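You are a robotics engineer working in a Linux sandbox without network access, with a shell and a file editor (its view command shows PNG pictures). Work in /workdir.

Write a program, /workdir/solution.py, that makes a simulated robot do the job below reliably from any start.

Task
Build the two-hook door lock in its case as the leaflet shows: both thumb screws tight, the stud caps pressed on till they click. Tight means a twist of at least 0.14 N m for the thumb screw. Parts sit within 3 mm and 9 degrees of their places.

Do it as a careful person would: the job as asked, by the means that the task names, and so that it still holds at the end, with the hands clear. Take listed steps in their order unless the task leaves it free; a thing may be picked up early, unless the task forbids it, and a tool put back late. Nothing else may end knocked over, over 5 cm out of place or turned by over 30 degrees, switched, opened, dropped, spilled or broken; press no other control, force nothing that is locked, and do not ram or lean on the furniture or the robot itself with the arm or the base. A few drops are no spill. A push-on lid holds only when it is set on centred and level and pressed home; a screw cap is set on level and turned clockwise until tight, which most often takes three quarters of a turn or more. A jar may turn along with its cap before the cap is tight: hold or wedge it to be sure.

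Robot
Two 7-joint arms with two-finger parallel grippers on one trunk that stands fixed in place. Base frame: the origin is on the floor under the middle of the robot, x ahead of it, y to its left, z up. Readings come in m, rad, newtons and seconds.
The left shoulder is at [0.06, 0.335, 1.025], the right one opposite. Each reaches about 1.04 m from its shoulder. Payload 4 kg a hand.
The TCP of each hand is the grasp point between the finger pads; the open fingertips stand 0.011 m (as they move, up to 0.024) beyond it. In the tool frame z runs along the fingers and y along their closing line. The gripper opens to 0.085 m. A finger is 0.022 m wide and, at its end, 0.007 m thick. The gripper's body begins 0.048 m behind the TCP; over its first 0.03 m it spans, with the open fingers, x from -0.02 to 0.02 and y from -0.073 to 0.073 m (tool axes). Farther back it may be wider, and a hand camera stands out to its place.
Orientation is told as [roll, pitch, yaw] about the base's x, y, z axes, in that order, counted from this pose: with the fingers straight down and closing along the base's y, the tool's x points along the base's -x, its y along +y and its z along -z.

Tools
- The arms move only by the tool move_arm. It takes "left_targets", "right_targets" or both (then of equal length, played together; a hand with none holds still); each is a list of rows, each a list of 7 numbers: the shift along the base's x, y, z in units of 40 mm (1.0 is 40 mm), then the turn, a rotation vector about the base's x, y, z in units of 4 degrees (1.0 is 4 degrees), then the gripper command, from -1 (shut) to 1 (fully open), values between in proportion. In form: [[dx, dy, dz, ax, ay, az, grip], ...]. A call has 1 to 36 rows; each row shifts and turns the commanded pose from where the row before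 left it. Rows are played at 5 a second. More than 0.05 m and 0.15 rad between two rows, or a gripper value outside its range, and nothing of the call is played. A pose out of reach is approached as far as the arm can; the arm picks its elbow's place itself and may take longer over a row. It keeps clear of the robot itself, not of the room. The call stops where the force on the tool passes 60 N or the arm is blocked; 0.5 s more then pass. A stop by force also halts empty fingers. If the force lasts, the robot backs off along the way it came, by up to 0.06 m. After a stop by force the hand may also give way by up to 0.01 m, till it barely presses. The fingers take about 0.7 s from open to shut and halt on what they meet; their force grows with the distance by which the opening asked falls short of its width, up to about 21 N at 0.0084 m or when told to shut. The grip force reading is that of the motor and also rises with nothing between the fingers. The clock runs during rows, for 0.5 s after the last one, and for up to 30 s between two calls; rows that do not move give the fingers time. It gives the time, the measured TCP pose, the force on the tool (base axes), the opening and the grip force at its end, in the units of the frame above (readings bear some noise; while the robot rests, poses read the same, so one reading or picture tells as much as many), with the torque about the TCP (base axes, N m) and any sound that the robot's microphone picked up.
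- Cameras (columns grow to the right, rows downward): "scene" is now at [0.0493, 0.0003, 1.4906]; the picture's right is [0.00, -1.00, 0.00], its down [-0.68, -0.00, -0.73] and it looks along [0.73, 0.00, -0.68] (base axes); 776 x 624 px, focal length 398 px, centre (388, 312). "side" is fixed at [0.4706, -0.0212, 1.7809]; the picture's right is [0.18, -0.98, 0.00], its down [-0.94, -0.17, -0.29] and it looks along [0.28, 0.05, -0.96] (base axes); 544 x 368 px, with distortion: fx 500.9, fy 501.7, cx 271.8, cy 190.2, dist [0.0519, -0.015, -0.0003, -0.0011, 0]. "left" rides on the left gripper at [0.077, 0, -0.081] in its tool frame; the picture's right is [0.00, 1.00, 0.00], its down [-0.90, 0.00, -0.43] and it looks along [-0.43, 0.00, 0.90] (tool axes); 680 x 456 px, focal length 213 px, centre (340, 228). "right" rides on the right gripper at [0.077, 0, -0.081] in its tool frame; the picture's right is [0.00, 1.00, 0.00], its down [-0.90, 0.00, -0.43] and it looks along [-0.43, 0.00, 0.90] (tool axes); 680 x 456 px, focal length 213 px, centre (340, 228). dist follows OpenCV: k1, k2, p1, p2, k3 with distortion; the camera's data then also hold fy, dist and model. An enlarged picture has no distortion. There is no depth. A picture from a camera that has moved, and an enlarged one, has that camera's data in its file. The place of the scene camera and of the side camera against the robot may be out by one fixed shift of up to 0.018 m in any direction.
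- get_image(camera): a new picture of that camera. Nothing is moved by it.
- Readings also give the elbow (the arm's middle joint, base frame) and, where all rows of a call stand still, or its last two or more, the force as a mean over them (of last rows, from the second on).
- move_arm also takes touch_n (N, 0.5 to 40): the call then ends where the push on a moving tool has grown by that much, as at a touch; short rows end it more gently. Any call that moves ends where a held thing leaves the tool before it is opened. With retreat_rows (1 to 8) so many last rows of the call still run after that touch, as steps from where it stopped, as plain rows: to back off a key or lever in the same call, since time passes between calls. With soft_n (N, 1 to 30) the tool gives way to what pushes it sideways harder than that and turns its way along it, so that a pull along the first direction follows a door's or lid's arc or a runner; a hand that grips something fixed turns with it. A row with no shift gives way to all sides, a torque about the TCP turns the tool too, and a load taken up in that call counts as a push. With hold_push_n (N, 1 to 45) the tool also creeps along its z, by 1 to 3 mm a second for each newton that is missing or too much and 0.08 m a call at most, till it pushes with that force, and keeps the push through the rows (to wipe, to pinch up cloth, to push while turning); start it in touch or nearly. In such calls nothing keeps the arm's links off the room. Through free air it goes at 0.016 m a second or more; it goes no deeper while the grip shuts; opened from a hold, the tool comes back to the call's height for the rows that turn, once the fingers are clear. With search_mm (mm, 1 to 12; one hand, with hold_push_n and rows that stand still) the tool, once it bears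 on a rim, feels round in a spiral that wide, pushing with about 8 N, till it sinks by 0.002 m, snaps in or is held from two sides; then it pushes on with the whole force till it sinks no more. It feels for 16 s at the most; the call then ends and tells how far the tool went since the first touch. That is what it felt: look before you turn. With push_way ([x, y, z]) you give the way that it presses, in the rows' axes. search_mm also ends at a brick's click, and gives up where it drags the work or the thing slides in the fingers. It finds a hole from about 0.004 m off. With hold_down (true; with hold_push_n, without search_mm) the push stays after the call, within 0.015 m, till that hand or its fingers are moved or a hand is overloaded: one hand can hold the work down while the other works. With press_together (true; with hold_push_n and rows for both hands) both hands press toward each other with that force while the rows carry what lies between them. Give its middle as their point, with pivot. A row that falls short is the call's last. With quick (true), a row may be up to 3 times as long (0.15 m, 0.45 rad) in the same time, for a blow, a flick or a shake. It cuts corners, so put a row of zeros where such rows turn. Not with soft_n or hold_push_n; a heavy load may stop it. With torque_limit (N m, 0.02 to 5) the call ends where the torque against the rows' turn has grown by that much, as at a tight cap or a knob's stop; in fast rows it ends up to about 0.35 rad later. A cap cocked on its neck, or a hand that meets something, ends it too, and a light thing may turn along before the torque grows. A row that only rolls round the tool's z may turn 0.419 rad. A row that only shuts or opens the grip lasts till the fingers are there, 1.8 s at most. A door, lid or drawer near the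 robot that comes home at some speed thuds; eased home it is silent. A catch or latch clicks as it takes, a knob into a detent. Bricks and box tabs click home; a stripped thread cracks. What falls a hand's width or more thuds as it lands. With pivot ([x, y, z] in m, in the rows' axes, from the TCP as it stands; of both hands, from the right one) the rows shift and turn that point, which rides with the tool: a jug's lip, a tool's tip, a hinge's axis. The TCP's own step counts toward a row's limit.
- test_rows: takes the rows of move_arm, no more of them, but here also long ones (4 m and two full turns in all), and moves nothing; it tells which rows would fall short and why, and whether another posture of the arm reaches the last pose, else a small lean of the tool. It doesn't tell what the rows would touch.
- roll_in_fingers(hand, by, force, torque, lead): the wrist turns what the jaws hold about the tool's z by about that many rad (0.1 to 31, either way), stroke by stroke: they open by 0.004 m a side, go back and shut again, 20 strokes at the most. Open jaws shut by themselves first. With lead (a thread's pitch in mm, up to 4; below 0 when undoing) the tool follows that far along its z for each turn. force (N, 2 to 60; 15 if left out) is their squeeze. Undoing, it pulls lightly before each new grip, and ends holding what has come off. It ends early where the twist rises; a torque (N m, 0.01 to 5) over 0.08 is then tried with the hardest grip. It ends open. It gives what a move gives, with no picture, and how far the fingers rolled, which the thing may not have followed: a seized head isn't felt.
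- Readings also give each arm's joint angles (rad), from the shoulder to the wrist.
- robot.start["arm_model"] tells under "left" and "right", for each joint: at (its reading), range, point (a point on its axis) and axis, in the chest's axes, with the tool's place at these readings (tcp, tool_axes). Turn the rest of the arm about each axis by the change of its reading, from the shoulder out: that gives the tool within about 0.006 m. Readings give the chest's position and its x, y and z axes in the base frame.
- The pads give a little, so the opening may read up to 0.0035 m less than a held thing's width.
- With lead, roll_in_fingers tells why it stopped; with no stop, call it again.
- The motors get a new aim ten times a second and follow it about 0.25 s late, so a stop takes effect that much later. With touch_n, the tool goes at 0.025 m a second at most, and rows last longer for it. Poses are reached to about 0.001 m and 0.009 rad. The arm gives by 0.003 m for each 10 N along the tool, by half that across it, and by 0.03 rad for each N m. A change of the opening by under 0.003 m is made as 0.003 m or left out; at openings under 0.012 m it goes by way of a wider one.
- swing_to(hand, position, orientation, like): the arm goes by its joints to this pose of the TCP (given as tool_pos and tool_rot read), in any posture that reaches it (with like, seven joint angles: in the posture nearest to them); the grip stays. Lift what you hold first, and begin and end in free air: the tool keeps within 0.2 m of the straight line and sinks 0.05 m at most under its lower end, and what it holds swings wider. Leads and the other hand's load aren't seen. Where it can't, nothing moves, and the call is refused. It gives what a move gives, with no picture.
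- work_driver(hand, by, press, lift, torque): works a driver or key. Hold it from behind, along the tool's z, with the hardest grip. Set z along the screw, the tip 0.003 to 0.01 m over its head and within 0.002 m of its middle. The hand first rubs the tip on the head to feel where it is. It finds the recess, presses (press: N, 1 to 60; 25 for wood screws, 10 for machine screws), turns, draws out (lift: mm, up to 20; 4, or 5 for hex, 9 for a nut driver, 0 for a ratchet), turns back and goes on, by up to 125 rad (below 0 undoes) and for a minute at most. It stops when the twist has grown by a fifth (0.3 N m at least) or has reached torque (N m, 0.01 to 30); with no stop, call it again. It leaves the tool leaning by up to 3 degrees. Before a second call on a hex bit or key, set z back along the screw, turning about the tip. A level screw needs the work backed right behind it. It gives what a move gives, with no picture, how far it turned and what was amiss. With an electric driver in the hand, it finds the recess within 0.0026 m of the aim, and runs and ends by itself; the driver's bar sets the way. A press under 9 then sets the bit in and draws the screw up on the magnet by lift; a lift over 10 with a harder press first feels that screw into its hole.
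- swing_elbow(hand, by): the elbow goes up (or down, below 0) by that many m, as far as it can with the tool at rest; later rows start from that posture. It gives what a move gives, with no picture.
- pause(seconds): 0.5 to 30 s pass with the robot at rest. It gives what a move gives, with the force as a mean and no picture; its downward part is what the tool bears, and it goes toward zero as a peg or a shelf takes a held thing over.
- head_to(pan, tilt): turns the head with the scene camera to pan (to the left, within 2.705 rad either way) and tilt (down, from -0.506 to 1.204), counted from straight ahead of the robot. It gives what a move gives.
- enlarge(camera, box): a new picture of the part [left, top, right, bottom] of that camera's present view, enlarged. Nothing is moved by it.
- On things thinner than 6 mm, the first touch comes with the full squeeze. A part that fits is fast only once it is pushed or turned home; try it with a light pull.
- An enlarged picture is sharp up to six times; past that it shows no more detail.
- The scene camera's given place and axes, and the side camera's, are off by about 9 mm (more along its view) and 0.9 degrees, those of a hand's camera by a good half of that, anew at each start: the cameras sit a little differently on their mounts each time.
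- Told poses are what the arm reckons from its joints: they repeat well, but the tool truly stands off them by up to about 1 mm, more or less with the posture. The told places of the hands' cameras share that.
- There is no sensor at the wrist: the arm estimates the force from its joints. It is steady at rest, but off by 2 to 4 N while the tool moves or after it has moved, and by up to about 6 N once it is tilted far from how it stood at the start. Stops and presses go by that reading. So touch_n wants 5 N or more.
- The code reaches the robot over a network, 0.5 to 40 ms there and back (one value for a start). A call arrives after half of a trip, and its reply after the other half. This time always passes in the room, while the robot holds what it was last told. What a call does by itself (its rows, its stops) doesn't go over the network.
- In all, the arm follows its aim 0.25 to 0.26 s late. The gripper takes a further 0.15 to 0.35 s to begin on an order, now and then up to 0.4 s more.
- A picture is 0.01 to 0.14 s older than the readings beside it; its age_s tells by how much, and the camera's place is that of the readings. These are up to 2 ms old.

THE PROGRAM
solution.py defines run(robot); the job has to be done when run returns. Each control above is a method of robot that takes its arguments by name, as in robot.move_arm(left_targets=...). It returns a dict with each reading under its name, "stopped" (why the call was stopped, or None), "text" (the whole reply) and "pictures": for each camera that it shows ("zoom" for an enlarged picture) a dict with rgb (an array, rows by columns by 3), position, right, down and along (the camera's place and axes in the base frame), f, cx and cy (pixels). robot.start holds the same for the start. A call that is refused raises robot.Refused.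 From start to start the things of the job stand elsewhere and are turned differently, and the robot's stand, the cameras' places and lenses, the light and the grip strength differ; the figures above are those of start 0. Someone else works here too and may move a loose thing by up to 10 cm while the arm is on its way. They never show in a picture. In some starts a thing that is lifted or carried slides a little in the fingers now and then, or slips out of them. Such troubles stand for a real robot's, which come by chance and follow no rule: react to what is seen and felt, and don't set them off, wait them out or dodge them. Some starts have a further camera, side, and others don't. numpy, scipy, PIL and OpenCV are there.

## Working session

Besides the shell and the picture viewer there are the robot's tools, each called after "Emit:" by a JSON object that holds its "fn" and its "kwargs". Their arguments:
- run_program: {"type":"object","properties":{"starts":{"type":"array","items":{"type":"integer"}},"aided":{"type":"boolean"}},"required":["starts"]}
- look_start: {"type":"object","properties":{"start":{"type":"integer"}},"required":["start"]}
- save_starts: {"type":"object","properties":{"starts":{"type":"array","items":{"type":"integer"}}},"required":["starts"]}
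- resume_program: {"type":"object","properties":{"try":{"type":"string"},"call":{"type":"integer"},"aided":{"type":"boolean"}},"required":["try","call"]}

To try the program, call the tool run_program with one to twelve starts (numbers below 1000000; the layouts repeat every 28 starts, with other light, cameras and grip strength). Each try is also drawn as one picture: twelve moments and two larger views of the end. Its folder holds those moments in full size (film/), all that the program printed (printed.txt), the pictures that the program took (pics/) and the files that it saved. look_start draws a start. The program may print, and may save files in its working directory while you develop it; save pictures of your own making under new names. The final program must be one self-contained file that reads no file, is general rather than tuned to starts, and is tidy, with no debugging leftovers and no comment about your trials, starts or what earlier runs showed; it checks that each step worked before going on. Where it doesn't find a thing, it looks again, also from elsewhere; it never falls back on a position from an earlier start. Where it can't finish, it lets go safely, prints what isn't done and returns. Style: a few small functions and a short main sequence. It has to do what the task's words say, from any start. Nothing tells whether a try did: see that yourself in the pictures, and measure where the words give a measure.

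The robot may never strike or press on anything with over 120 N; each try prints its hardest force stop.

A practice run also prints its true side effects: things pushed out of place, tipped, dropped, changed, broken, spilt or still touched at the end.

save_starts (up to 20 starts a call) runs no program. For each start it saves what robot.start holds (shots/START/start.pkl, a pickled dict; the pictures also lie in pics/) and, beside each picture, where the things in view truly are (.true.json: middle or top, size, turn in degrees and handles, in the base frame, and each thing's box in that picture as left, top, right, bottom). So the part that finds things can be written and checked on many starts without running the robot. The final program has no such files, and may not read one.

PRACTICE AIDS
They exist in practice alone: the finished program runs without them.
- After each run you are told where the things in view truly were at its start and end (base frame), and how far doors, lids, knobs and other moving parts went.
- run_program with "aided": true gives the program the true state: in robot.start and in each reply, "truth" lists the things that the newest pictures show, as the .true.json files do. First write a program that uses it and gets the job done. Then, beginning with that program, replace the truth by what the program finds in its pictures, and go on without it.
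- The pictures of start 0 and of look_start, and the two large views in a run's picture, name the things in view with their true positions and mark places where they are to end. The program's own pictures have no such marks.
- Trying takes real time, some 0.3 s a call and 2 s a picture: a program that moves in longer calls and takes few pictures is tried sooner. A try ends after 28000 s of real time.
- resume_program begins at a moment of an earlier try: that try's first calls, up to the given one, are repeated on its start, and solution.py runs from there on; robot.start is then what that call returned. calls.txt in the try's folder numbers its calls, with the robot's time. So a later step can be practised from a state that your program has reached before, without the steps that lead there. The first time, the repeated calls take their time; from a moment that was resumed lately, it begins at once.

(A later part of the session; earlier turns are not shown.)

```bash
cd /workdir && wc -l src/*.py && cat build.sh
```

```text
   16 src/00_head.py
  194 src/10_geometry.py
  102 src/20_parts.py
  114 src/22_kinds.py
   34 src/25_gripper.py
  209 src/30_vision.py
  207 src/35_survey.py
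  211 src/40_hand.py
  187 src/50_plan.py
  253 src/60_bench.py
  197 src/70_job.py
 1724 total
#!/bin/sh
# build.sh [extra dev files...] : joins src/*.py (and any dev additions) into solution.py
cd /workdir && python - "$@" <<'PY'
import glob,sys
open('solution.py','w').write('\n\n'.join(open(f).read().strip('\n')+'\n' for f in sorted(glob.glob('src/*.py'))+sys.argv[1:]))
PY
python -m py_compile solution.py
```

```bash
cd /workdir && cat src/00_head.py src/10_geometry.py src/20_parts.py src/22_kinds.py src/25_gripper.py
```

```text
"""Builds the two-hook door lock. Lengths are in mm and angles in degrees unless a name says otherwise."""
import itertools
from dataclasses import dataclass
from functools import cache, cached_property

import cv2
import numpy as np
from numpy.linalg import inv, norm
from scipy import ndimage
from scipy.optimize import linear_sum_assignment
from scipy.spatial.distance import cdist
from scipy.spatial.transform import Rotation

VOXEL = 0.5
LOWER, UPPER = 0, -1
X, Y, Z = np.eye(3)
# ---------------------------------------------------------------- poses and solids

def pose(xyz=(0, 0, 0), yaw=0.0, rot=None):
    """A 4 x 4 pose from a place and either a yaw or a rotation matrix."""
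    T = np.eye(4)
    T[:3, :3] = turn((0, 0, yaw)) if rot is None else rot
    T[:3, 3] = xyz
    return T


def turn(vector):
    return Rotation.from_rotvec(np.array(vector, float), degrees=True).as_matrix()


def turn_vector(rot):
    return Rotation.from_matrix(rot[:3, :3]).as_rotvec(degrees=True)


def apply(T, points):
    return np.asarray(points, float) @ T[:3, :3].T + T[:3, 3]


def nudge(T, step):
    """T shifted by step[:3] and turned about its own origin by step[3:]."""
    return pose(T[:3, 3] + step[:3], rot=turn(step[3:]) @ T[:3, :3])


def offset(T, origin):
    """The step that nudges origin to T."""
    return np.r_[T[:3, 3] - origin[:3, 3], turn_vector(T[:3, :3] @ origin[:3, :3].T)]


def freedom(T, shifts, turns, frame=None):
    """The likely nudges of T as columns: shifts along and turns about the axes of a frame (the base's, at T)."""
    frame = pose(T[:3, 3]) if frame is None else frame
    axes, arm = frame[:3, :3], T[:3, 3] - frame[:3, 3]
    swing = np.radians(np.cross(axes.T, arm).T)
    return np.block([[axes, swing], [np.zeros((3, 3)), axes]]) * np.r_[shifts, turns]


def unit(v):
    return v / np.maximum(norm(v, axis=-1, keepdims=True), 1e-9)


def arccos(value):
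    return np.degrees(np.arccos(np.clip(value, -1, 1)))


def heading(degrees):
    return np.array([np.cos(np.radians(degrees)), np.sin(np.radians(degrees))])


def bearing(v):
    return np.degrees(np.arctan2(v[1], v[0]))


def circle(r, x=0.0, y=0.0, corners=28):
    return heading(np.arange(corners) * 360 / corners).T * r + (x, y)


def rectangle(x0, x1, y0, y1, r=0.0):
    (x0, x1), (y0, y1) = sorted((x0, x1)), sorted((y0, y1))
    corners = np.array([(x1 - r, y1 - r), (x0 + r, y1 - r), (x0 + r, y0 + r), (x1 - r, y0 + r)])
    if not r:
        return corners
    return np.array([c + r * heading(90 * k + a) for k, c in enumerate(corners) for a in (0, 30, 60, 90)])


def mirrored(half):
    """A whole outline from its half at x >= 0."""
    return np.array(list(half) + [(-x, y) for x, y in half[::-1] if x])


def box_crossing(low, high, points, way):
    """How far along its way each point's ray enters and leaves a box."""
    cuts = np.stack([(low - points) / (way + 1e-9), (high - points) / (way + 1e-9)])
    return np.maximum(cuts.min(0).max(-1), 0.5), cuts.max(0).min(-1)


class Solid:
    """An outline drawn out from low to high along an axis, whose place in the outline z then takes.

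    top and foot are (height, inset) of a taper at that end; a hole takes material away and shows one rim."""

    def __init__(self, outline, low, high, top=None, foot=None, hole=False, rim=UPPER, along="z"):
        outline = np.array(outline, float)
        x, y = outline.T
        if (np.sum(x * np.roll(y, -1) - y * np.roll(x, -1)) < 0) != hole:
            outline = outline[::-1]
        outward = unit(np.roll(outline, -1, 0) - outline)[:, ::-1] * (1, -1)
        before = np.roll(outward, 1, 0)
        mitre = (outward + before) / (1 + np.sum(outward * before, 1))[:, None]
        levels = [(low, foot[1]), (low + foot[0], 0)] if foot else [(low, 0)]
        levels += [(high - top[0], 0), (high, top[1])] if top else [(high, 0)]
        self.rings = np.array([np.c_[outline - mitre * inset, np.full(len(x), z)] for z, inset in levels])
        self.hole, self.rim, self.axes = hole, rim, {"x": [2, 1, 0], "y": [0, 2, 1], "z": [0, 1, 2]}[along]

    def edges(self):
        """The edges as (start, end, normal of one face, normal of the other)."""
        here, ahead = self.rings, np.roll(self.rings, -1, 1)
        sides = unit(np.cross(ahead[:-1] - here[:-1], here[1:] - here[:-1]))
        cap = np.broadcast_to((0.0, 0.0, 1.0), here[:1].shape)
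        faces = np.concatenate([-cap, sides, cap])
        around = np.stack([here, ahead, faces[:-1], faces[1:]], 2)
        upright = np.stack([here[:-1], here[1:], sides, np.roll(sides, 1, 1)], 2)
        edges = around[self.rim] if self.hole else np.concatenate([around, upright])
        return edges.reshape(-1, 4, 3)[..., self.axes]

    def draw(self, mask, project):
        """Draws the solid's silhouette into a mask."""
        rings = np.round(project(self.rings[..., self.axes]) * 16).astype(np.int32)
        walls = np.stack([rings[0], np.roll(rings[0], 1, 0), np.roll(rings[-1], 1, 0), rings[-1]], 1)
        for face in (*rings, *walls):
            cv2.fillPoly(mask, [face], 1, shift=4)

    def stamp(self, filled, corner):
        """Draws the solid into a voxel grid."""
        grid = filled.transpose(self.axes)
        rings = (self.rings - corner[self.axes]) / VOXEL
        heights = rings[:, 0, 2]
        for k in range(max(0, round(heights[0]) - self.hole), min(grid.shape[2], round(heights[-1]) + 1 + self.hole)):
            at = np.interp(k, heights, np.arange(len(rings)))
            below = min(int(at), len(rings) - 2)
            outline = rings[below] + (at - below) * (rings[below + 1] - rings[below])
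            mask = np.zeros(grid.shape[:2], np.uint8)
            cv2.fillPoly(mask, [np.round(outline[:, 1::-1] * 16).astype(np.int32)], 1, shift=4)
            grid[:, :, k][mask > 0] = not self.hole


class Shape:
    """A rigid body made of solids, with its edges, its inside and points on its skin."""

    def __init__(self, *solids):
        self.solids = solids
        self.measure(np.concatenate([solid.edges() for solid in solids]))

    def measure(self, edges):
        self.edges, one, other = edges, edges[:, 2], edges[:, 3]
        self.sharp = (np.sum(one * other, 1) < 0.6) | (np.maximum(one[:, 2], other[:, 2]) > 0.999)
        self.low, self.high = self.edges[:, 0].min(0), self.edges[:, 0].max(0)
        self.middle, self.radius = (self.low + self.high) / 2, norm(self.high - self.low) / 2
        self.corner = self.low - 2 * VOXEL
        self.corners = np.array(list(itertools.product(*zip(self.low, self.high))))

    @cached_property
    def filled(self):
        grid = np.zeros(np.ceil((self.high - self.corner) / VOXEL).astype(int) + 3, bool)
        for solid in self.solids:
            solid.stamp(grid, self.corner)
        return grid

    @cached_property
    def core(self):
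        return ndimage.binary_erosion(self.filled)

    @cached_property
    def skin(self):
        cells = np.argwhere(self.filled & ~self.core)
        cells = cells[np.random.default_rng(0).permutation(len(cells))]
        points = cells[np.unique(cells // 4, axis=0, return_index=True)[1]] * VOXEL + self.corner
        return np.clip(points, self.low, self.high)

    def draw(self, mask, T, project):
        for solid in self.solids:
            if not solid.hole:
                solid.draw(mask, lambda points: project(apply(T, points)))

    def hides(self, points, eye):
        """Which of the points lie behind this body as seen from the eye (all in its frame)."""
        way = unit(eye - points)
        enter, leave = box_crossing(self.low, self.high, points, way)
        hidden = np.zeros(len(points), bool)
        crossing = np.flatnonzero(leave > enter)
        if len(crossing):
            steps = np.linspace(enter[crossing], leave[crossing], int(min(70, (leave - enter).max() / 0.7)) + 2)
            cells = np.round((points[crossing] + steps[..., None] * way[crossing] - self.corner) / VOXEL).astype(int)
            hidden[crossing] = self.core[cells[..., 0], cells[..., 1], cells[..., 2]].any(0)
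        return hidden


class Assembly(Shape):
    """Several (shape, pose) pairs taken as one body."""

    def __init__(self, bodies):
        self.bodies = bodies
        self.measure(np.concatenate([shape.edges @ T[:3, :3].T + np.outer((1, 1, 0, 0), T[:3, 3]) for shape, T in bodies]))
        self.skin = np.concatenate([apply(T, shape.skin) for shape, T in bodies])

    def draw(self, mask, T, project):
        for shape, place in self.bodies:
            shape.draw(mask, T @ place, project)

    def hides(self, points, eye):
        return np.any([shape.hides(apply(inv(T), points), apply(inv(T), eye)) for shape, T in self.bodies], 0)
# ---------------------------------------------------------------- the shapes of the parts

BEVEL = (0.3, 0.3)
BOTH = (-1, 1)
STAND_HOLES = (-50, 0, 50)


def pin(r, x, y, low, high, taper=(3.0, 1.2)):
    return Solid(circle(r, x, y), low, high, top=taper)


def bore(r, x, y, low, high, rim=UPPER):
    return Solid(circle(r, x, y), low, high, hole=True, rim=rim)


def block(x0, x1, y0, y1, low, high, r=0.0, **kind):
    return Solid(rectangle(x0, x1, y0, y1, r), low, high, **kind)


def case_shape():
    ring = heading(np.linspace(129, 411, 12)).T
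    solids = [block(-110, 110, -31, 31, 0, 3, r=4, top=BEVEL), block(-20, 20, 28, 31, 0, 7.5, top=BEVEL),
              block(18, 40, -22.3, 1.3, 3, 8), block(19.2, 38.8, -21.1, 0.1, 3, 8, hole=True),
              block(-37.6, -20.4, -25, 4.5, 3, 8), block(-36.3, -21.7, -25, 3.2, 3, 8, hole=True),
              Solid(np.r_[15.1 * ring, 13.8 * ring[::-1]] + (0, -5), 3, 8)]
    for s in BOTH:
        solids += [block(20 * s, 110 * s, 28, 31, 0, 21, top=BEVEL), block(107 * s, 110 * s, -26.5, 31, 0, 21, top=BEVEL),
                   block(20 * s, 44 * s, 16.5, 28, 3, 8), block(21.4 * s, 42.6 * s, 17.8, 27.5, 3, 8, hole=True),
                   pin(6.5, 96 * s, 17, 3, 21, (0.5, 0.5)), bore(2.8, 96 * s, 17, 9, 21),
                   pin(3.5, 92 * s, -11, 3, 29), pin(4, 58 * s, -5, 3, 19.5)]
        solids += [pin(2, x * s, y, 3, 9, (2.5, 1)) for x, y in ((8.7, 13), (49.3, -22), (66.7, -22))]
    return Shape(*solids)


CRANK = [(6, 9.6), (6, 17), (4.2, 21.2), (0, 23)]


def hook_shape():
    boss = mirrored([(6, -9.6), (9.2, -6.3), (11, -2.3), (11, 2.3), (9.2, 6.3)] + CRANK)
    claw = [(-6, -38), (-2.9, -44), (4.1, -47), (13, -46), (19, -41), (21, -34), (20, -29.1), (14.1, -29.1),
            (13, -35), (10, -37), (6, -35)]
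    return Shape(Solid(list(boss) + claw, 0, 9, top=BEVEL), bore(4.5, 0, 0, 0, 9), pin(2.5, 0, 17, 9, 17))


def hub_shape():
    disc = [(2, -11.8), (5.8, -10.5), (9, -7.9), (11.1, -4.4), (11.9, -0.5), (11.4, 3.4), (9.7, 6.9), (7, 9.5)]
    return Shape(Solid(mirrored(disc + CRANK), 0, 9, top=BEVEL), block(-4.65, 4.65, -4.65, 4.65, 0, 9, hole=True),
                 pin(2.5, 0, 17, 9, 17))


def faceplate_shape():
    outline = [(125, 0), (125, 18), (-125, 18), (-125, 0)]
    for x, height in ((-58, 10), (-29, 12), (58, 10)):
        outline += [(x - 7, 0), (x - 7, height), (x + 7, height), (x + 7, 0)]
    solids = [Solid(outline, -20, -16, along="y")]
    for s in BOTH:
        solids += [block(82 * s, 102 * s, -16, 10, 0, 12), bore(4.05, 92 * s, 0, 0, 12)]
    return Shape(*solids)


def cover_shape():
    solids = [block(-110, 110, -29, 29, 0, 3, r=4, top=BEVEL), bore(6.5, 0, -7, 0, 3)]
    for s in BOTH:
        solids += [bore(3.3, 96 * s, 15, 0, 3), bore(4.1, 92 * s, -13, 0, 3), pin(3, 62 * s, 16, 3, 28, (3, 1))]
    return Shape(*solids)


def backplate_shape():
    return Shape(block(-76, 76, -24, 24, 0, 9, r=9, top=(0.5, 0.5)), bore(6.5, 0, -10, 0, 9), bore(9, -32, -8, 0, 9),
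                 bore(3.55, -62, 13, 0, 9), bore(3.55, 62, 13, 0, 9))


def handle_shape():
    arch = mirrored([(34, 41.8), (42, 38.2), (46, 30), (47, 0), (36.3, 0), (34, 25), (29.2, 29.6)])
    foot = mirrored([(7.2, 44.3), (9, 54), (9, 62), (7.8, 66.5), (4.5, 69.8), (0, 71)])[:, ::-1]
    solids = [Solid(arch, -7, 7, top=(1, 1), foot=(1, 1), along="y")]
    for s in BOTH:
        solids += [Solid(foot * (s, 1), 0, 8, top=(0.5, 0.5)), bore(3.55, 62 * s, 0, 0, 8)]
    return Shape(*solids)


def lever_shape():
    half = [(0, -9.5), (4.7, -8.2), (8.2, -4.7), (9.5, 0), (8.1, 5.1), (5, 28), (2.4, 31)]
    return Shape(Solid(mirrored(half)[:, ::-1], 0, 16, top=(0.6, 0.6)),
                 block(-4.5, 4.5, -4.5, 4.5, 0, 13, hole=True, rim=LOWER))


SHAPES = {
    "case": case_shape(), "hook": hook_shape(), "hub": hub_shape(), "faceplate": faceplate_shape(),
    "cover": cover_shape(), "backplate": backplate_shape(), "handle": handle_shape(), "lever": lever_shape(),
    "plunger": Shape(Solid(mirrored([(2, -21), (6, -15), (6, 21)]), 0, 11, top=BEVEL)),
    "detent": Shape(block(-8, 8, -9, 9, 0, 13.2, top=BEVEL, foot=(0.5, 0.5)), bore(3.6, 0, 0, 13, 13.2)),
    "guide": Shape(block(-9, 9, -4, 4, 0, 15.8, top=(0.5, 0.5), foot=(0.5, 0.5))),
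    "bar": Shape(block(-70, 70, -6.5, 6.5, 0, 6, r=4.5, top=BEVEL), *(bore(3.35, x, 0, 0, 6) for x in (-58, 0, 58))),
    "screw": Shape(Solid(circle(9.9), 11.5, 22, top=(0.7, 0.7), foot=(0.7, 0.7)), Solid(circle(3), 0, 11.5, foot=(2, 1))),
    "spindle": Shape(block(-4, 4, -4, 4, 0, 43, top=(2, 1.5))),
    "cylinder": Shape(Solid(circle(8.5), 0, 22, top=(0.7, 0.7), foot=(1.5, 1)), bore(5.5, 0, 0, 21.8, 22),
                      block(-0.7, 0.7, -4.3, 4.3, 21, 22, hole=True)),
    "cap": Shape(Solid(circle(7), 0, 12, top=(2, 3)), bore(3.7, 0, 0, 0, 8, LOWER)),
    "rack": Shape(block(-40, 40, -5, 5, 0, 4), block(40, 50, -65, 65, 0, 10), block(-50, -40, -65, 65, 0, 10)),
    "stand": Shape(block(-75, 75, -16, 16, 0, 18.5, r=3, top=(0.5, 0.5)), *(bore(3.1, x, 0, 4, 18.5) for x in STAND_HOLES)),
}
# ---------------------------------------------------------------- the kinds of parts, and the leaflet's steps

@dataclass(frozen=True)
class Grip:
    """Two opposite faces of a part: their distance, the bearing of the line between them (None for a round part),
    and their extent along the pads and in height. The pads' middle may be set off by shift to either side."""
    width: float
    across: float
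    span: tuple
    heights: tuple
    shift: float = 6.0
    centre: tuple = (0, 0)
    cost: float = 0.0


@dataclass(eq=False)
class Kind:
    """How many there are, their colour, the least turn that leaves one the same, how high over its seat one enters,
    its grips, its directions that may point down after a fall, and how far over its seat the fingers may have to stop."""
    name: str
    count: int
    tone: str
    period: int
    entry: float = 0.0
    grips: tuple = ()
    falls: tuple = ()
    drop: float = 0.0

    @cached_property
    def shape(self):
        return SHAPES[self.name]

    @cached_property
    def rests(self):
        """The poses in which it can lie on the plane z = 0, the upright one first."""
        turns = [turn(arccos(-down[2]) * (unit(np.cross(down, (0, 0, -1))) if down[:2].any() else X))
                 for down in unit(np.array([(0, 0, -1), *self.falls], float))]
        return [pose((0, 0, -(self.shape.edges[:, 0] @ rot[2]).min()), rot=rot) for rot in turns]

    def yaws(self, rest, step):
        """The yaws that give it different looks in a rest."""
        return np.arange(0, self.period if abs(rest[2, 2]) > 0.999 else 360, step)


ROUND = 30
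CRANK_PIN = Grip(5, None, (-1, 1), (9, 15), 7, (0, 17), 7)
KINDS = {kind.name: kind for kind in (
    Kind("case", 1, "grey", 360, 0, (Grip(62, 90, (-19, 19), (0, 3)),)),
    Kind("plunger", 1, "brass", 360, 3,
         (Grip(12, 0, (-17, 17), (0, 11), 7, (0, 2)), Grip(42, 90, (-2, 2), (0, 11), cost=2)), (X,)),
    Kind("detent", 1, "red", 180, 3, (Grip(16, 0, (-9, 9), (0, 13)), Grip(18, 90, (-8, 8), (0, 13))), (X, Y, Z)),
    Kind("guide", 2, "pale", 180, 18, (Grip(18, 0, (-4, 4), (0, 15), 9), Grip(8, 90, (-9, 9), (0, 15))), (X, Y)),
    Kind("hub", 1, "brass", 360, 6,
         (Grip(23.8, 0, (-2, 2), (0, 9)), Grip(34.8, 90, (-1, 1), (0, 9), 5, (0, 5.6), 1), CRANK_PIN),
         ((0, -0.28, 0.96), (-0.93, 0.37, 0))),
    Kind("hook", 2, "grey", 360, 16.5,
         (Grip(22, 0, (-2, 2), (0, 9)), Grip(70, 93, (-2, 2), (0, 9), 5, (2, -12), 4), CRANK_PIN),
         ((0, -0.13, 0.99), (-0.99, -0.14, 0))),
    Kind("bar", 1, "brass", 180, 8, (Grip(13, 90, (-40, 40), (0, 6), 8),)),
    Kind("faceplate", 1, "grey", 360, 26, (Grip(4, 90, (-22, 22), (0, 18), 7, (0, -18)),)),
    Kind("cover", 1, "grey", 360, 8,
         (Grip(58, 90, (-40, 40), (0, 3), 8), *(Grip(6, None, (-1, 1), (3, 25), 0, (62 * s, 16), 8) for s in BOTH)),
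         drop=2.0),
    Kind("screw", 2, "brass", ROUND, 8, (Grip(19.8, None, (-1, 1), (12, 21)),), (X, Z, (0.84, 0, -0.54))),
    Kind("backplate", 1, "pale", 360, 25, (Grip(48, 90, (-40, 40), (0, 9), 12),)),
    Kind("spindle", 1, "black", 90, 30, (Grip(8, 0, (-4, 4), (22, 41), 8), Grip(8, 90, (-4, 4), (22, 41), 8)), (X,)),
    Kind("lever", 1, "black", 360, 13, (Grip(19, 90, (-1, 1), (0, 15)), Grip(40.5, 0, (-1, 1), (0, 15), 5, (10.75, 0), 2)),
         ((0.16, -0.99, 0), (0.16, 0.99, 0), Z)),
    Kind("cylinder", 1, "brass", 180, 9, (Grip(17, None, (-1, 1), (2, 21)),), (X, Z)),
    Kind("handle", 1, "pale", 180, 16,
         (Grip(14, 90, (-29, 29), (30, 41), 10), *(Grip(34.7, 0, (-3, 3), (0, 8), 7, (53.6 * s, 0), 9) for s in BOTH)),
         ((0, 1, 0.06),)),
    Kind("cap", 2, "black", ROUND, 8, (Grip(14, None, (-1, 1), (0, 10)),), (X, Z)),
    Kind("rack", 1, "brass", 180), Kind("stand", 1, "brass", 180))}

# The parts in the leaflet's order, before and after the screws are tightened, each with its seat in the case's frame.
INSIDE = [("plunger", -29, -20, 3), ("detent", 29, -10.5, 3), ("guide", -32, 24, 3), ("guide", 32, 24, 3),
          ("hub", 0, -5, 3), ("hook", -58, -5, 3), ("hook", 58, -5, 3), ("bar", 0, 12, 12), ("faceplate", 0, -11, 3),
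          ("cover", 0, 2, 21), ("screw", -96, 17, 16.2), ("screw", 96, 17, 16.2)]
OUTSIDE = [("backplate", 0, 5, 24), ("spindle", 0, -5, 3), ("lever", 0, -5, 33), ("cylinder", -32, -3, 24),
           ("handle", 0, 18, 33), ("cap", -62, 18, 41), ("cap", 62, 18, 41)]
LEAFLET = INSIDE + OUTSIDE
TIGHT_SCREW_HEIGHT = 12.0
# What a part goes onto or into, where that is not the case.
MATES = {"screw": "cover", "backplate": "cover", "spindle": "hub", "lever": "spindle", "cylinder": "backplate",
         "handle": "cover", "cap": "cover"}


@dataclass(eq=False)
class Thing:
    """A part where it is in the base frame and, once it is in the lock, its seat."""
    kind: Kind
    pose: np.ndarray
    seat: np.ndarray = None

    @property
    def body(self):
        return self.kind.shape, self.pose

    @property
    def middle(self):
        return apply(self.pose, self.kind.shape.middle)

    @property
    def corners(self):
        return apply(self.pose, self.kind.shape.corners)

    @property
    def skin(self):
        return apply(self.pose, self.kind.shape.skin)

    @property
    def upright(self):
        return self.pose[2, 2] > 0.98
# ---------------------------------------------------------------- the gripper, in its tool frame

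FULLY_OPEN = 85.2
PAD_WIDTH, PAD_LENGTH, PAD_THICKNESS = 22.0, 37.5, 7.3


def fingertip(opening):
    """How far the fingertips stand beyond the TCP."""
    return np.sqrt(57.49 ** 2 - (opening / 2 - 5.7) ** 2) - 33.08


def gripper_boxes(narrow, wide=None):
    """(low, high) corners of boxes round the hand while its opening goes from narrow to wide."""
    inner, outer, tip = narrow / 2, (narrow if wide is None else wide) / 2, fingertip(narrow)
    finger = np.array([[(-11, inner, tip - PAD_LENGTH), (11, outer + PAD_THICKNESS, tip)],
                       [(-11, inner, tip - 45), (11, outer + 13.3, tip - 6)],
                       [(-20, inner, -85), (20, outer + 32, tip - 37)]])
    body = [[(-22, -73, -85), (22, 73, -48)], [(-45, -60, -330), (45, 60, -68)], [(52, -24, -115), (104, 24, -52)],
            [(-62, -24, -155), (-35, 24, -95)], [(0, -48, -215), (100, 48, -150)]]
    return np.concatenate([finger, np.sort(finger * (1, -1, 1), axis=1), body])


def open_fingers_shape():
    """The open pads and the palm, on which a hand's camera is gauged."""
    tip = fingertip(FULLY_OPEN)
    pad = mirrored([(11, tip - PAD_LENGTH)] + [(6.28, tip - 4.72) + 4.72 * heading(a) for a in (0, 22.5, 45, 67.5, 90)])
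    palm = mirrored([(15.16, -55), (15.16, -49.27), (7.79, -49.27), (0, -51.34)])[:, ::-1]
    layers = [sorted((inner * s, outer * s)) for s in BOTH for inner, outer in ((42.76, 44.33), (44.33, 49.4))]
    return Shape(*(Solid(pad, *layer, along="y") for layer in layers), Solid(palm, 8.47, 11.47, along="x"))


OPEN_FINGERS = open_fingers_shape()
KNUCKLES = np.array([[(-15, 47, -50), (15, 62, -29)], [(-15, -62, -50), (15, -47, -29)], [(-15, 36, -60), (15, 62, -38)],
                     [(-15, -62, -60), (15, -36, -38)], [(-20, -25, -75), (12.5, 25, -54.5)]])
```

```bash
cd /workdir && cat src/30_vision.py src/35_survey.py
```

```text
# ---------------------------------------------------------------- fitting shapes to pictures

def greenness(rgb, least=0.06, surely=0.13):
    """From 0 to 1: how much a colour is that of the table."""
    red, green, blue = np.moveaxis(rgb, -1, 0)
    return np.clip(((green - np.maximum(red, blue)) / (green + 15) - least) / (surely - least), 0, 1)


def tint_of(rgb):
    """The gains that take a camera's colour cast out of a picture with the table in it."""
    small = cv2.resize(rgb.astype(np.float32), None, fx=0.2, fy=0.2, interpolation=cv2.INTER_AREA).reshape(-1, 3)
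    green = greenness(small, 0.0, 1.0)
    table = np.median(small[green >= 0.7 * np.percentile(green, 95)], 0)
    return np.float32((0.81, 1, 0.81) * table[[1, 1, 1]] / table)


def balanced(rgb, tint):
    """A picture with its cast taken out and its exposure evened out on the table's green."""
    rgb = rgb * tint
    table = rgb[::4, ::4, 1][greenness(rgb[::4, ::4]) > 0.5]
    return rgb * np.float32(170 / np.median(table)) if len(table) > 500 else rgb


class View:
    """A picture with its camera's pose, and the boxes of the hand (in the tool's frame) that stand in it."""

    def __init__(self, rgb, f, centre, camera, tool, boxes):
        self.rgb, self.f, self.centre = rgb, f, np.array(centre, float)
        self.camera, self.eye, self.tool, self.boxes = camera, camera[:3, 3], tool, boxes
        self.size = np.array(rgb.shape[1::-1])
        self.smooth = cv2.GaussianBlur(rgb, (0, 0), 0.8)

    def project(self, points):
        local = (points - self.eye) @ self.camera[:3, :3]
        return self.f * local[..., :2] / np.maximum(local[..., 2:], 1.0) + self.centre

    def cast(self, pixels, height):
        """Where the rays through pixels meet the level plane at a height."""
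        pixels = (np.asarray(pixels, float) - self.centre) / self.f
        rays = np.concatenate([pixels, np.ones_like(pixels[..., :1])], -1) @ self.camera[:3, :3].T
        return self.eye + rays * (height - self.eye[2]) / np.minimum(rays[..., 2:], -0.05)

    def pixel_slopes(self, points):
        """How each point's pixel moves with the point: N x 2 x 3."""
        axes = self.camera[:3, :3].T
        local = (points - self.eye) @ axes.T
        return self.f / local[:, 2, None, None] * (axes[:2] - (local[:, :2] / local[:, 2:])[..., None] * axes[2])

    def scale(self, point):
        """Pixels per mm at a point."""
        return self.f / max(1.0, (point - self.eye) @ self.camera[:3, 2])

    def colours(self, pixels):
        flat = pixels.reshape(len(pixels), -1, 2).astype(np.float32)
        values = cv2.remap(self.smooth, flat, None, cv2.INTER_LINEAR, borderMode=cv2.BORDER_REPLICATE)
        return values.reshape(pixels.shape[:-1] + (3,))

    def shows(self, points, others=()):
        """Which points are in the picture and behind neither the hand nor the other (shape, pose) pairs."""
        pixels = self.project(points)
        shown = np.all((pixels > 3) & (pixels < self.size - 4), 1)
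        back = inv(self.tool)
        near = apply(back, points)[:, None]
        enter, leave = box_crossing(self.boxes[:, 0], self.boxes[:, 1], near, unit(apply(back, self.eye) - near))
        shown &= ~np.any(leave > enter, 1)
        for shape, T in others:
            back = inv(T)
            shown[shown] = ~shape.hides(apply(back, points[shown]), apply(back, self.eye))
        return shown

    def silhouette(self, shape, T, margin=0, zoom=1.0):
        """The shape's mask in a window round it, and that window's top left pixel."""
        pixels = zoom * self.project(apply(T, shape.corners))
        corner = np.floor(pixels.min(0)).astype(int) - margin
        mask = np.zeros(np.minimum(np.ceil(pixels.max(0)).astype(int) + margin + 1 - corner, 3000)[::-1], np.uint8)
        shape.draw(mask, T, lambda points: zoom * self.project(points) - corner)
        return mask, corner


@dataclass
class Contour:
    """Points on the edges of a body that a view shows, their outward normals there, and which lie on its outline."""
    view: View
    points: np.ndarray
    normals: np.ndarray
    outline: np.ndarray
    spacing: float

    @property
    def weights(self):
        return np.where(self.outline, 1.0, 0.5)

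    def pose_slopes(self, T):
        """How far each point moves along its normal, in pixels, with a nudge of T."""
        slopes = np.einsum("ni,nij->nj", self.normals, self.view.pixel_slopes(self.points))
        return np.c_[slopes, np.radians(np.cross(self.points - T[:3, 3], slopes))]

    def bareness(self):
        """The share of the outline just inside of which the picture shows the table."""
        inset = max(3.0, 0.8 * self.view.scale(self.points[0]))
        colours = self.view.colours((self.view.project(self.points) - inset * self.normals)[:, None])[:, 0]
        return np.sum(self.outline & (greenness(colours) > 0.9) & (colours[:, 1] > 110)) / max(1, self.outline.sum())

    def edges(self, reach):
        """The picture's edges along each normal: their offsets in pixels, and strengths from 0 to 1."""
        along = np.arange(-reach - 4, reach + 5)
        across = self.normals[:, None, ::-1] * (1, -1) * np.array([-1.5, 0, 1.5])[:, None]
        line = self.view.project(self.points)[:, None] + along[:, None] * self.normals[:, None]
        profile = self.view.colours(line[:, :, None] + across[:, None]).mean(2)
        slope = norm(profile[:, 4:-2] - profile[:, 2:-4], axis=2) / 2
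        left, mid, right = slope[:, :-2], slope[:, 1:-1], slope[:, 2:]
        peak = (mid > left) & (mid >= right)
        where = along[4:-4] + peak * (left - right) / np.minimum(2 * (left - 2 * mid + right), -1e-6)
        strength = peak * mid ** 2 / (mid ** 2 + 4.0 ** 2) * (mid / (ndimage.maximum_filter1d(mid, 7, axis=1) + 1e-6)) ** 2
        green = greenness(profile)
        before, after = green[:, 1:-7], green[:, 7:-1]
        return where, strength * np.where(self.outline[:, None], 1 - 0.7 * before, 1 - 0.7 * np.minimum(before, after))


def contour(shape, T, view, others=(), spacing=3.0, most=500):
    """What a view shows of a shape's outline and sharp edges."""
    start, end, one, other = shape.edges.transpose(1, 0, 2)
    sight = apply(inv(T), view.eye) - start
    facing = (np.sum(one * sight, 1) > 0).astype(int) + (np.sum(other * sight, 1) > 0)
    seen = np.flatnonzero((facing == 1) | (facing == 2) & shape.sharp)
    a, b = apply(T, start[seen]), apply(T, end[seen])
    run = view.project(b) - view.project(a)
    length = np.minimum(norm(run, axis=1), 3000) / facing[seen] + 1e-9
    ends = np.cumsum(length)
    spacing = max(spacing, ends[-1] / (3 * most))
    marks = np.arange(0, ends[-1], spacing)
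    k = np.searchsorted(ends, marks)
    points = b[k] - ((ends[k] - marks) / length[k])[:, None] * (b - a)[k]
    keep = np.flatnonzero(view.shows(points, [(shape, T)] + list(others)))
    spacing *= max(1, len(keep) / most)
    keep = keep[np.linspace(0, len(keep) - 1, min(most, len(keep))).astype(int)]
    points, k = points[keep], k[keep]
    normals = unit(run[k])[:, ::-1] * (1, -1)
    outward = np.einsum("nij,nj->ni", view.pixel_slopes(points), (one + other)[seen[k]] @ T[:3, :3].T)
    normals *= np.where(np.sum(normals * outward, 1) < 0, -1, 1)[:, None]
    return Contour(view, points, normals, facing[seen[k]] == 1, spacing)


@dataclass
class Fit:
    """A pose, the share of the shape's edges that the pictures bear out there, and those edges' length in pixels."""
    pose: np.ndarray
    support: float
    length: float = 0.0

    @property
    def evidence(self):
        return (self.support - 0.35) * self.length


def best_fit(fits):
    return max(fits, key=lambda found: found.support)


DRAWS = np.random.default_rng(0).normal(size=(2500, 6)) * np.linspace(0, 1.6, 2500)[:, None] ** 0.5


def best_draw(contours, T, spread, z, extent):
    """Of many poses within an extent of z, the one whose edges meet most of the pictures', and how closely they lie."""
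    draws, score, gaps = extent * DRAWS, 0, []
    for c in contours:
        moves = c.pose_slopes(T) @ spread @ draws.T
        reach = int(np.clip(np.percentile(np.abs(moves[:, -200:]), 98), 4, 90))
        gaps.append(max(1.0, reach / 12))
        strength = c.edges(reach)[1]
        bell = -(np.arange(-round(2 * gaps[-1]), round(2 * gaps[-1]) + 1) / gaps[-1]) ** 2 / 6
        ridge = np.pad(ndimage.grey_dilation(strength, structure=bell[None]).clip(0), ((0, 0), (1, 1)))
        cells = np.clip(np.round(moves).astype(int) + reach + 1, 0, 2 * reach + 2)
        score = score + c.weights @ np.take_along_axis(ridge, cells, 1)
    score = score / sum(c.weights.sum() for c in contours) - 0.004 * np.sum((z + draws) ** 2, 1)
    return z + draws[np.argmax(score)], max(gaps)


def pulled(contours, T, spread, z, blur):
    """One least-squares step of z towards the edges within about blur pixels, and the share of edges so found."""
    A, b, found = np.eye(6), -z, 0
    for c in contours:
        where, strength = c.edges(int(3 * blur) + 1)
        near = strength * np.exp(-where ** 2 / (2 * blur ** 2))
        total = near.sum(1)
        slopes = c.pose_slopes(T) @ spread
        weighted = slopes.T * c.weights * total / (total + 0.15) / (3 * blur) ** 2
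        A, b = A + weighted @ slopes, b + weighted @ (np.sum(near * where, 1) / (total + 1e-9))
        found += c.weights @ near.max(1)
    return z + np.linalg.solve(A, b), found / sum(c.weights.sum() for c in contours)


def fit(shape, guess, spread, views, others=()):
    """The pose, some likely nudges (the columns of spread) from the guess, that lays a shape on the views' edges."""
    z, support, blur = np.zeros(6), 0.0, 1.0
    finest = max(1.0, 0.15 * views[0].scale(apply(guess, shape.middle)))
    for extent in (1.0, 0.35, 0, 0, 0, 0, 0):
        T = nudge(guess, spread @ z)
        contours = [c for c in (contour(shape, T, view, others) for view in views) if len(c.points) > 11]
        if not contours:
            return Fit(guess, 0.0)
        if extent:
            z, blur = best_draw(contours, T, spread, z, extent)
            blur *= 2
        else:
            z, support = pulled(contours, T, spread, z, max(blur, finest))
            blur *= 0.6
    support *= min(1.0, 1.2 - 2 * np.mean([c.bareness() for c in contours]))
    return Fit(nudge(guess, spread @ z), support, sum(c.spacing * c.weights.sum() for c in contours))
# ---------------------------------------------------------------- finding the things on the table

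TABLE = 740.0
RACKED = ("bar", "cover")


def tones(rgb):
    """For each tone of part, how well each pixel's colour suits it."""
    red, green, blue = np.moveaxis(rgb, -1, 0)
    warm, ruddy = (red - blue) / (red + blue + 30) > 0.19, (red - green) / (red + green + 30) > 0.21
    glare, dark = rgb.min(-1) > 150, rgb.max(-1) < 110
    suits = {"brass": warm & ~ruddy | glare, "red": ruddy, "black": dark & ~warm, "grey": ~warm, "pale": ~warm & ~dark}
    return {tone: np.where(fits, 1, 0.4).astype(np.float32) for tone, fits in suits.items()}


def grown(mask, by):
    return cv2.dilate(mask.astype(np.uint8), cv2.getStructuringElement(cv2.MORPH_ELLIPSE, (2 * by + 1,) * 2)) > 0


def window(image, corner, size):
    """A part of an image, with zeros where it reaches beyond."""
    shift = np.float32([[1, 0, -corner[0]], [0, 1, -corner[1]]])
    return cv2.warpAffine(image, shift, (int(size[0]), int(size[1])), flags=cv2.INTER_NEAREST)


def stencil(mask, rim):
    """Weights that give the contrast between a mask and the rim round it."""
    ring = grown(mask, rim) & (mask == 0)
    return (0.5 * mask / max(1, mask.sum()) - 0.5 * ring / max(1, ring.sum())).astype(np.float32)


class Scan:
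    """A view of the table, split into its green, the stuff on it that is yet to be named, and the rest."""

    def __init__(self, view):
        self.view, self.tones = view, tones(view.smooth)
        self.scale = view.scale(view.cast(view.centre, TABLE))
        self.green = greenness(view.smooth) > 0.5
        hand = np.zeros(self.green.shape, np.uint8)
        for box in view.boxes:
            corners = view.project(apply(view.tool, list(itertools.product(*box.T))))
            cv2.fillConvexPoly(hand, cv2.convexHull(corners.astype(np.int32)), 1)
        wide = 2 * int(55 * self.scale) + 1
        rest = np.pad(~self.green, wide, constant_values=True).astype(np.uint8)
        beyond = cv2.morphologyEx(rest, cv2.MORPH_OPEN, np.ones((wide, wide), np.uint8))[wide:-wide, wide:-wide]
        self.stuff = ~self.green & ~grown(hand | beyond, 3)

    def account_for(self, thing):
        mask, corner = self.view.silhouette(*thing.body, margin=8)
        self.stuff &= window(grown(mask, int(2 * self.scale)).astype(np.uint8), -corner, self.view.size) == 0

    def blobs(self):
        """The patches of stuff as (area in square mm, box, centre), largest first."""
        solid = cv2.morphologyEx(self.stuff.astype(np.uint8), cv2.MORPH_OPEN, np.ones((3, 3), np.uint8))
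        _, _, stats, centres = cv2.connectedComponentsWithStats(grown(solid, 2).astype(np.uint8))
        blobs = [(s[4] / self.view.scale(self.view.cast(c, TABLE)) ** 2, s[:4], c) for s, c in zip(stats[1:], centres[1:])]
        return sorted((b for b in blobs if b[0] > 110), key=lambda b: -b[0])

    def evidence(self, kind, corner, size):
        """In a window: 1 for stuff of the kind's colour, down to -1 for the table."""
        stuff, green = (window(mask.astype(np.uint8), corner, size) for mask in (self.stuff, self.green))
        return stuff * (2 * window(self.tones[kind.tone], corner, size) - 1) - green

    def contrast(self, kind, T):
        mask, corner = self.view.silhouette(kind.shape, T, margin=8)
        evidence, weights = self.evidence(kind, corner, mask.shape[::-1]), stencil(mask, int(2 * self.scale) + 1)
        return np.sum(evidence * weights) / (0.3 + 0.7 * np.abs(weights)[evidence != 0].sum())

    def match(self, kind, rest, box, centre):
        """The contrast and pose at which a kind, resting in one way, best covers a blob."""
        shape, view = kind.shape, self.view
        middle = apply(rest, shape.middle)
        spot = view.cast(centre, TABLE + middle[2])
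        radius = shape.radius * view.scale(spot)
        zoom = min(1.0, (14 + shape.radius / 6) / radius)
        pad = int(max(radius, 2 * radius - box[2:].max())) + 12
        corner = box[:2] - pad
        evidence = self.evidence(kind, corner, box[2:] + 2 * pad)
        evidence = cv2.resize(evidence, None, fx=zoom, fy=zoom, interpolation=cv2.INTER_AREA)
        best = (-1, None)
        for yaw in kind.yaws(rest, 5 if shape.radius > 60 else 15):
            T = pose(spot, yaw) @ pose(-middle) @ rest
            mask, at = view.silhouette(shape, T, margin=3, zoom=zoom)
            if np.all(np.less_equal(mask.shape, evidence.shape)):
                _, score, _, found = cv2.minMaxLoc(cv2.matchTemplate(evidence, stencil(mask, 2), cv2.TM_CCORR))
                if score > best[0]:
                    moved = view.cast(centre + corner + (found - at + 0.5) / zoom - 0.5, spot[2])
                    best = (score, pose(moved - spot) @ T)
        return best


def likeness(kind, guess, scans, others):
    """How well the scans that show it bear out a kind near a guessed pose, and the pose that the best of them gives."""
    shape, results = kind.shape, []
    racked, middle = kind.name in RACKED, apply(guess, shape.middle)
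    spread = freedom(guess, (2.5, 2.5, 3 * racked), (3 * racked, 3 * racked, 2.5 if shape.radius > 60 else 7), pose(middle))
    for scan in scans:
        shown = scan.view.shows(apply(guess, shape.skin[::len(shape.skin) // 40 + 1])).mean()
        if shown > 0.5:
            found = fit(shape, guess, spread, [scan.view], others)
            results.append((shown ** 4, (found.support + scan.contrast(kind, found.pose)) / 2, found.pose))
    if not results:
        return Fit(guess, 0.0)
    weights, scores, poses = zip(*results)
    return Fit(poses[np.argmax(np.multiply(weights, scores))], np.average(scores, weights=weights))


def variants(kind, T, view):
    """The poses that look much like T in a view: turned end for end, and lower down for what may be off its rack."""
    middle = apply(T, kind.shape.middle)
    places = [view.cast(view.project(middle), middle[2] - drop) for drop in ((0, 8) if kind.name in RACKED else (0,))]
    return [pose(place, yaw) @ pose(-middle) @ T for place in places for yaw in (0, 180) if yaw in kind.yaws(T, 180)]


def name_blob(blob, scan, scans, options, others, crowd):
    """Fits of the (kind, rest) options that a blob may be, or be a part of where it is up to crowd times their size."""
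    area, box, centre = blob
    spot, matches, fits = scan.view.cast(centre, TABLE), [], {}
    for kind, rest in options:
        rest = pose((0, 0, 9 if kind.name in RACKED else 0)) @ rest
        size = grown(scan.view.silhouette(kind.shape, pose(spot) @ rest, 2)[0], 2).sum() / scan.view.scale(spot) ** 2
        low, high = (0.45 / crowd, 12) if kind.shape.radius > 60 else (0.45, 1.7 * crowd)
        if low < area / size < high:
            matches.append((*scan.match(kind, rest, box, centre), kind))
    least = max([0.3] + [score - 0.2 for score, _, _ in matches])
    for score, T, kind in matches:
        for guess in variants(kind, T, scan.view) if score > least else ():
            fits[kind] = best_fit([likeness(kind, guess, scans, others), fits.get(kind, Fit(guess, 0.0))])
    return fits


def find_things(scans, wanted, known):
    """The things that the scans show besides the known ones; wanted lists the kind of each that there should be.

    Where some are known already, the others may have had a fall."""
    sightings, things = [], list(known)

    def note(fits):
        kind = max(fits, key=lambda kind: fits[kind].support)
        sightings.append(fits)
        things.append(Thing(kind, fits[kind].pose))
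        account_for(things[-1])

    def account_for(thing, spindle=KINDS["spindle"]):
        if thing.kind.name == "stand" and spindle in wanted:
            found = best_fit(likeness(spindle, thing.pose @ pose((x, 0, 4)), scans, [thing.body]) for x in STAND_HOLES)
            if found.support > 0.4:
                note({spindle: found})
        for scan in scans:
            scan.account_for(thing)

    for thing in known:
        account_for(thing)
    for least, crowd in ((0.66, 1), (0.58, 1), (0.5, 4), (0.4, 4)):
        sure = [thing.kind for thing in things[len(known):]]
        options = [(kind, rest) for kind in dict.fromkeys(wanted) if sure.count(kind) < wanted.count(kind)
                   for rest in kind.rests[:None if known else 1]]
        for scan in scans:
            for blob in scan.blobs():
                x, y, width, height = blob[1]
                if scan.stuff[y:y + height, x:x + width].sum() > 0.4 * blob[0] * scan.scale ** 2:
                    fits = name_blob(blob, scan, scans, options, [t.body for t in things if t.kind.name in RACKED], crowd)
                    if fits and best_fit(fits.values()).support > least:
                        note(fits)
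    scores = np.array([[fits[kind].support if kind in fits else 0 for kind in wanted] for fits in sightings])
    pairs = zip(*linear_sum_assignment(scores.reshape(len(sightings), len(wanted)), maximize=True))
    return [Thing(wanted[k], sightings[i][wanted[k]].pose) for i, k in pairs if scores[i, k] > 0.35]


def still_there(thing, scans, things):
    others = [other.body for other in things if other is not thing and other.kind.name in RACKED + ("stand",)]
    found = likeness(thing.kind, thing.pose, scans, others)
    return found.support > 0.55 and norm(apply(found.pose, thing.kind.shape.middle) - thing.middle) < 5


class Table:
    """A map of the table's top, and points on its backdrop: the leaflet that leans there and the wall beyond."""
    CELL, CORNER, SIZE = 4.0, np.array([380.0, -760.0]), (170, 380)

    def __init__(self, scans, things):
        cells = np.stack(np.indices(self.SIZE), -1).reshape(-1, 2) * self.CELL + self.CORNER
        points = np.c_[cells, np.full(len(cells), TABLE)]
        top = self.covered([thing.skin for thing in things])
        for scan in scans:
            pixels = scan.view.project(points).reshape(*self.SIZE, 2).astype(np.float32)
            top |= cv2.remap(scan.green.astype(np.uint8), pixels, None, cv2.INTER_NEAREST) > 0
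        patches = ndimage.label(ndimage.binary_opening(ndimage.binary_closing(top, iterations=2), iterations=3))[0]
        self.top = ndimage.binary_fill_holes(patches == np.bincount(patches[patches > 0]).argmax())
        columns = np.flatnonzero(self.top.any(0))[6:-6:2]
        edge = np.c_[self.SIZE[0] - self.top[::-1, columns].argmax(0), columns] * self.CELL + self.CORNER
        edge[edge[:, 0] > edge[:, 0].max() - 25, 0] += 30
        self.backdrop = np.concatenate([np.c_[edge + (0.2 * z + depth, 0), np.full(len(edge), TABLE + z)]
                                        for z in range(0, 300, 12) for depth in (0, 35, 70)])

    def cells(self, points):
        index = np.clip(np.round((points[..., :2] - self.CORNER) / self.CELL).astype(int), 0, np.array(self.SIZE) - 1)
        return index[..., 0], index[..., 1]

    def covered(self, clouds):
        grid = np.zeros(self.SIZE, bool)
        for points in clouds:
            grid[self.cells(points)] = True
        return grid

    def room(self, clouds, points):
        """How far each of the points is from the table's edge and from the clouds of points."""
        return self.CELL * ndimage.distance_transform_edt(self.top & ~self.covered(clouds))[self.cells(points)]
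```

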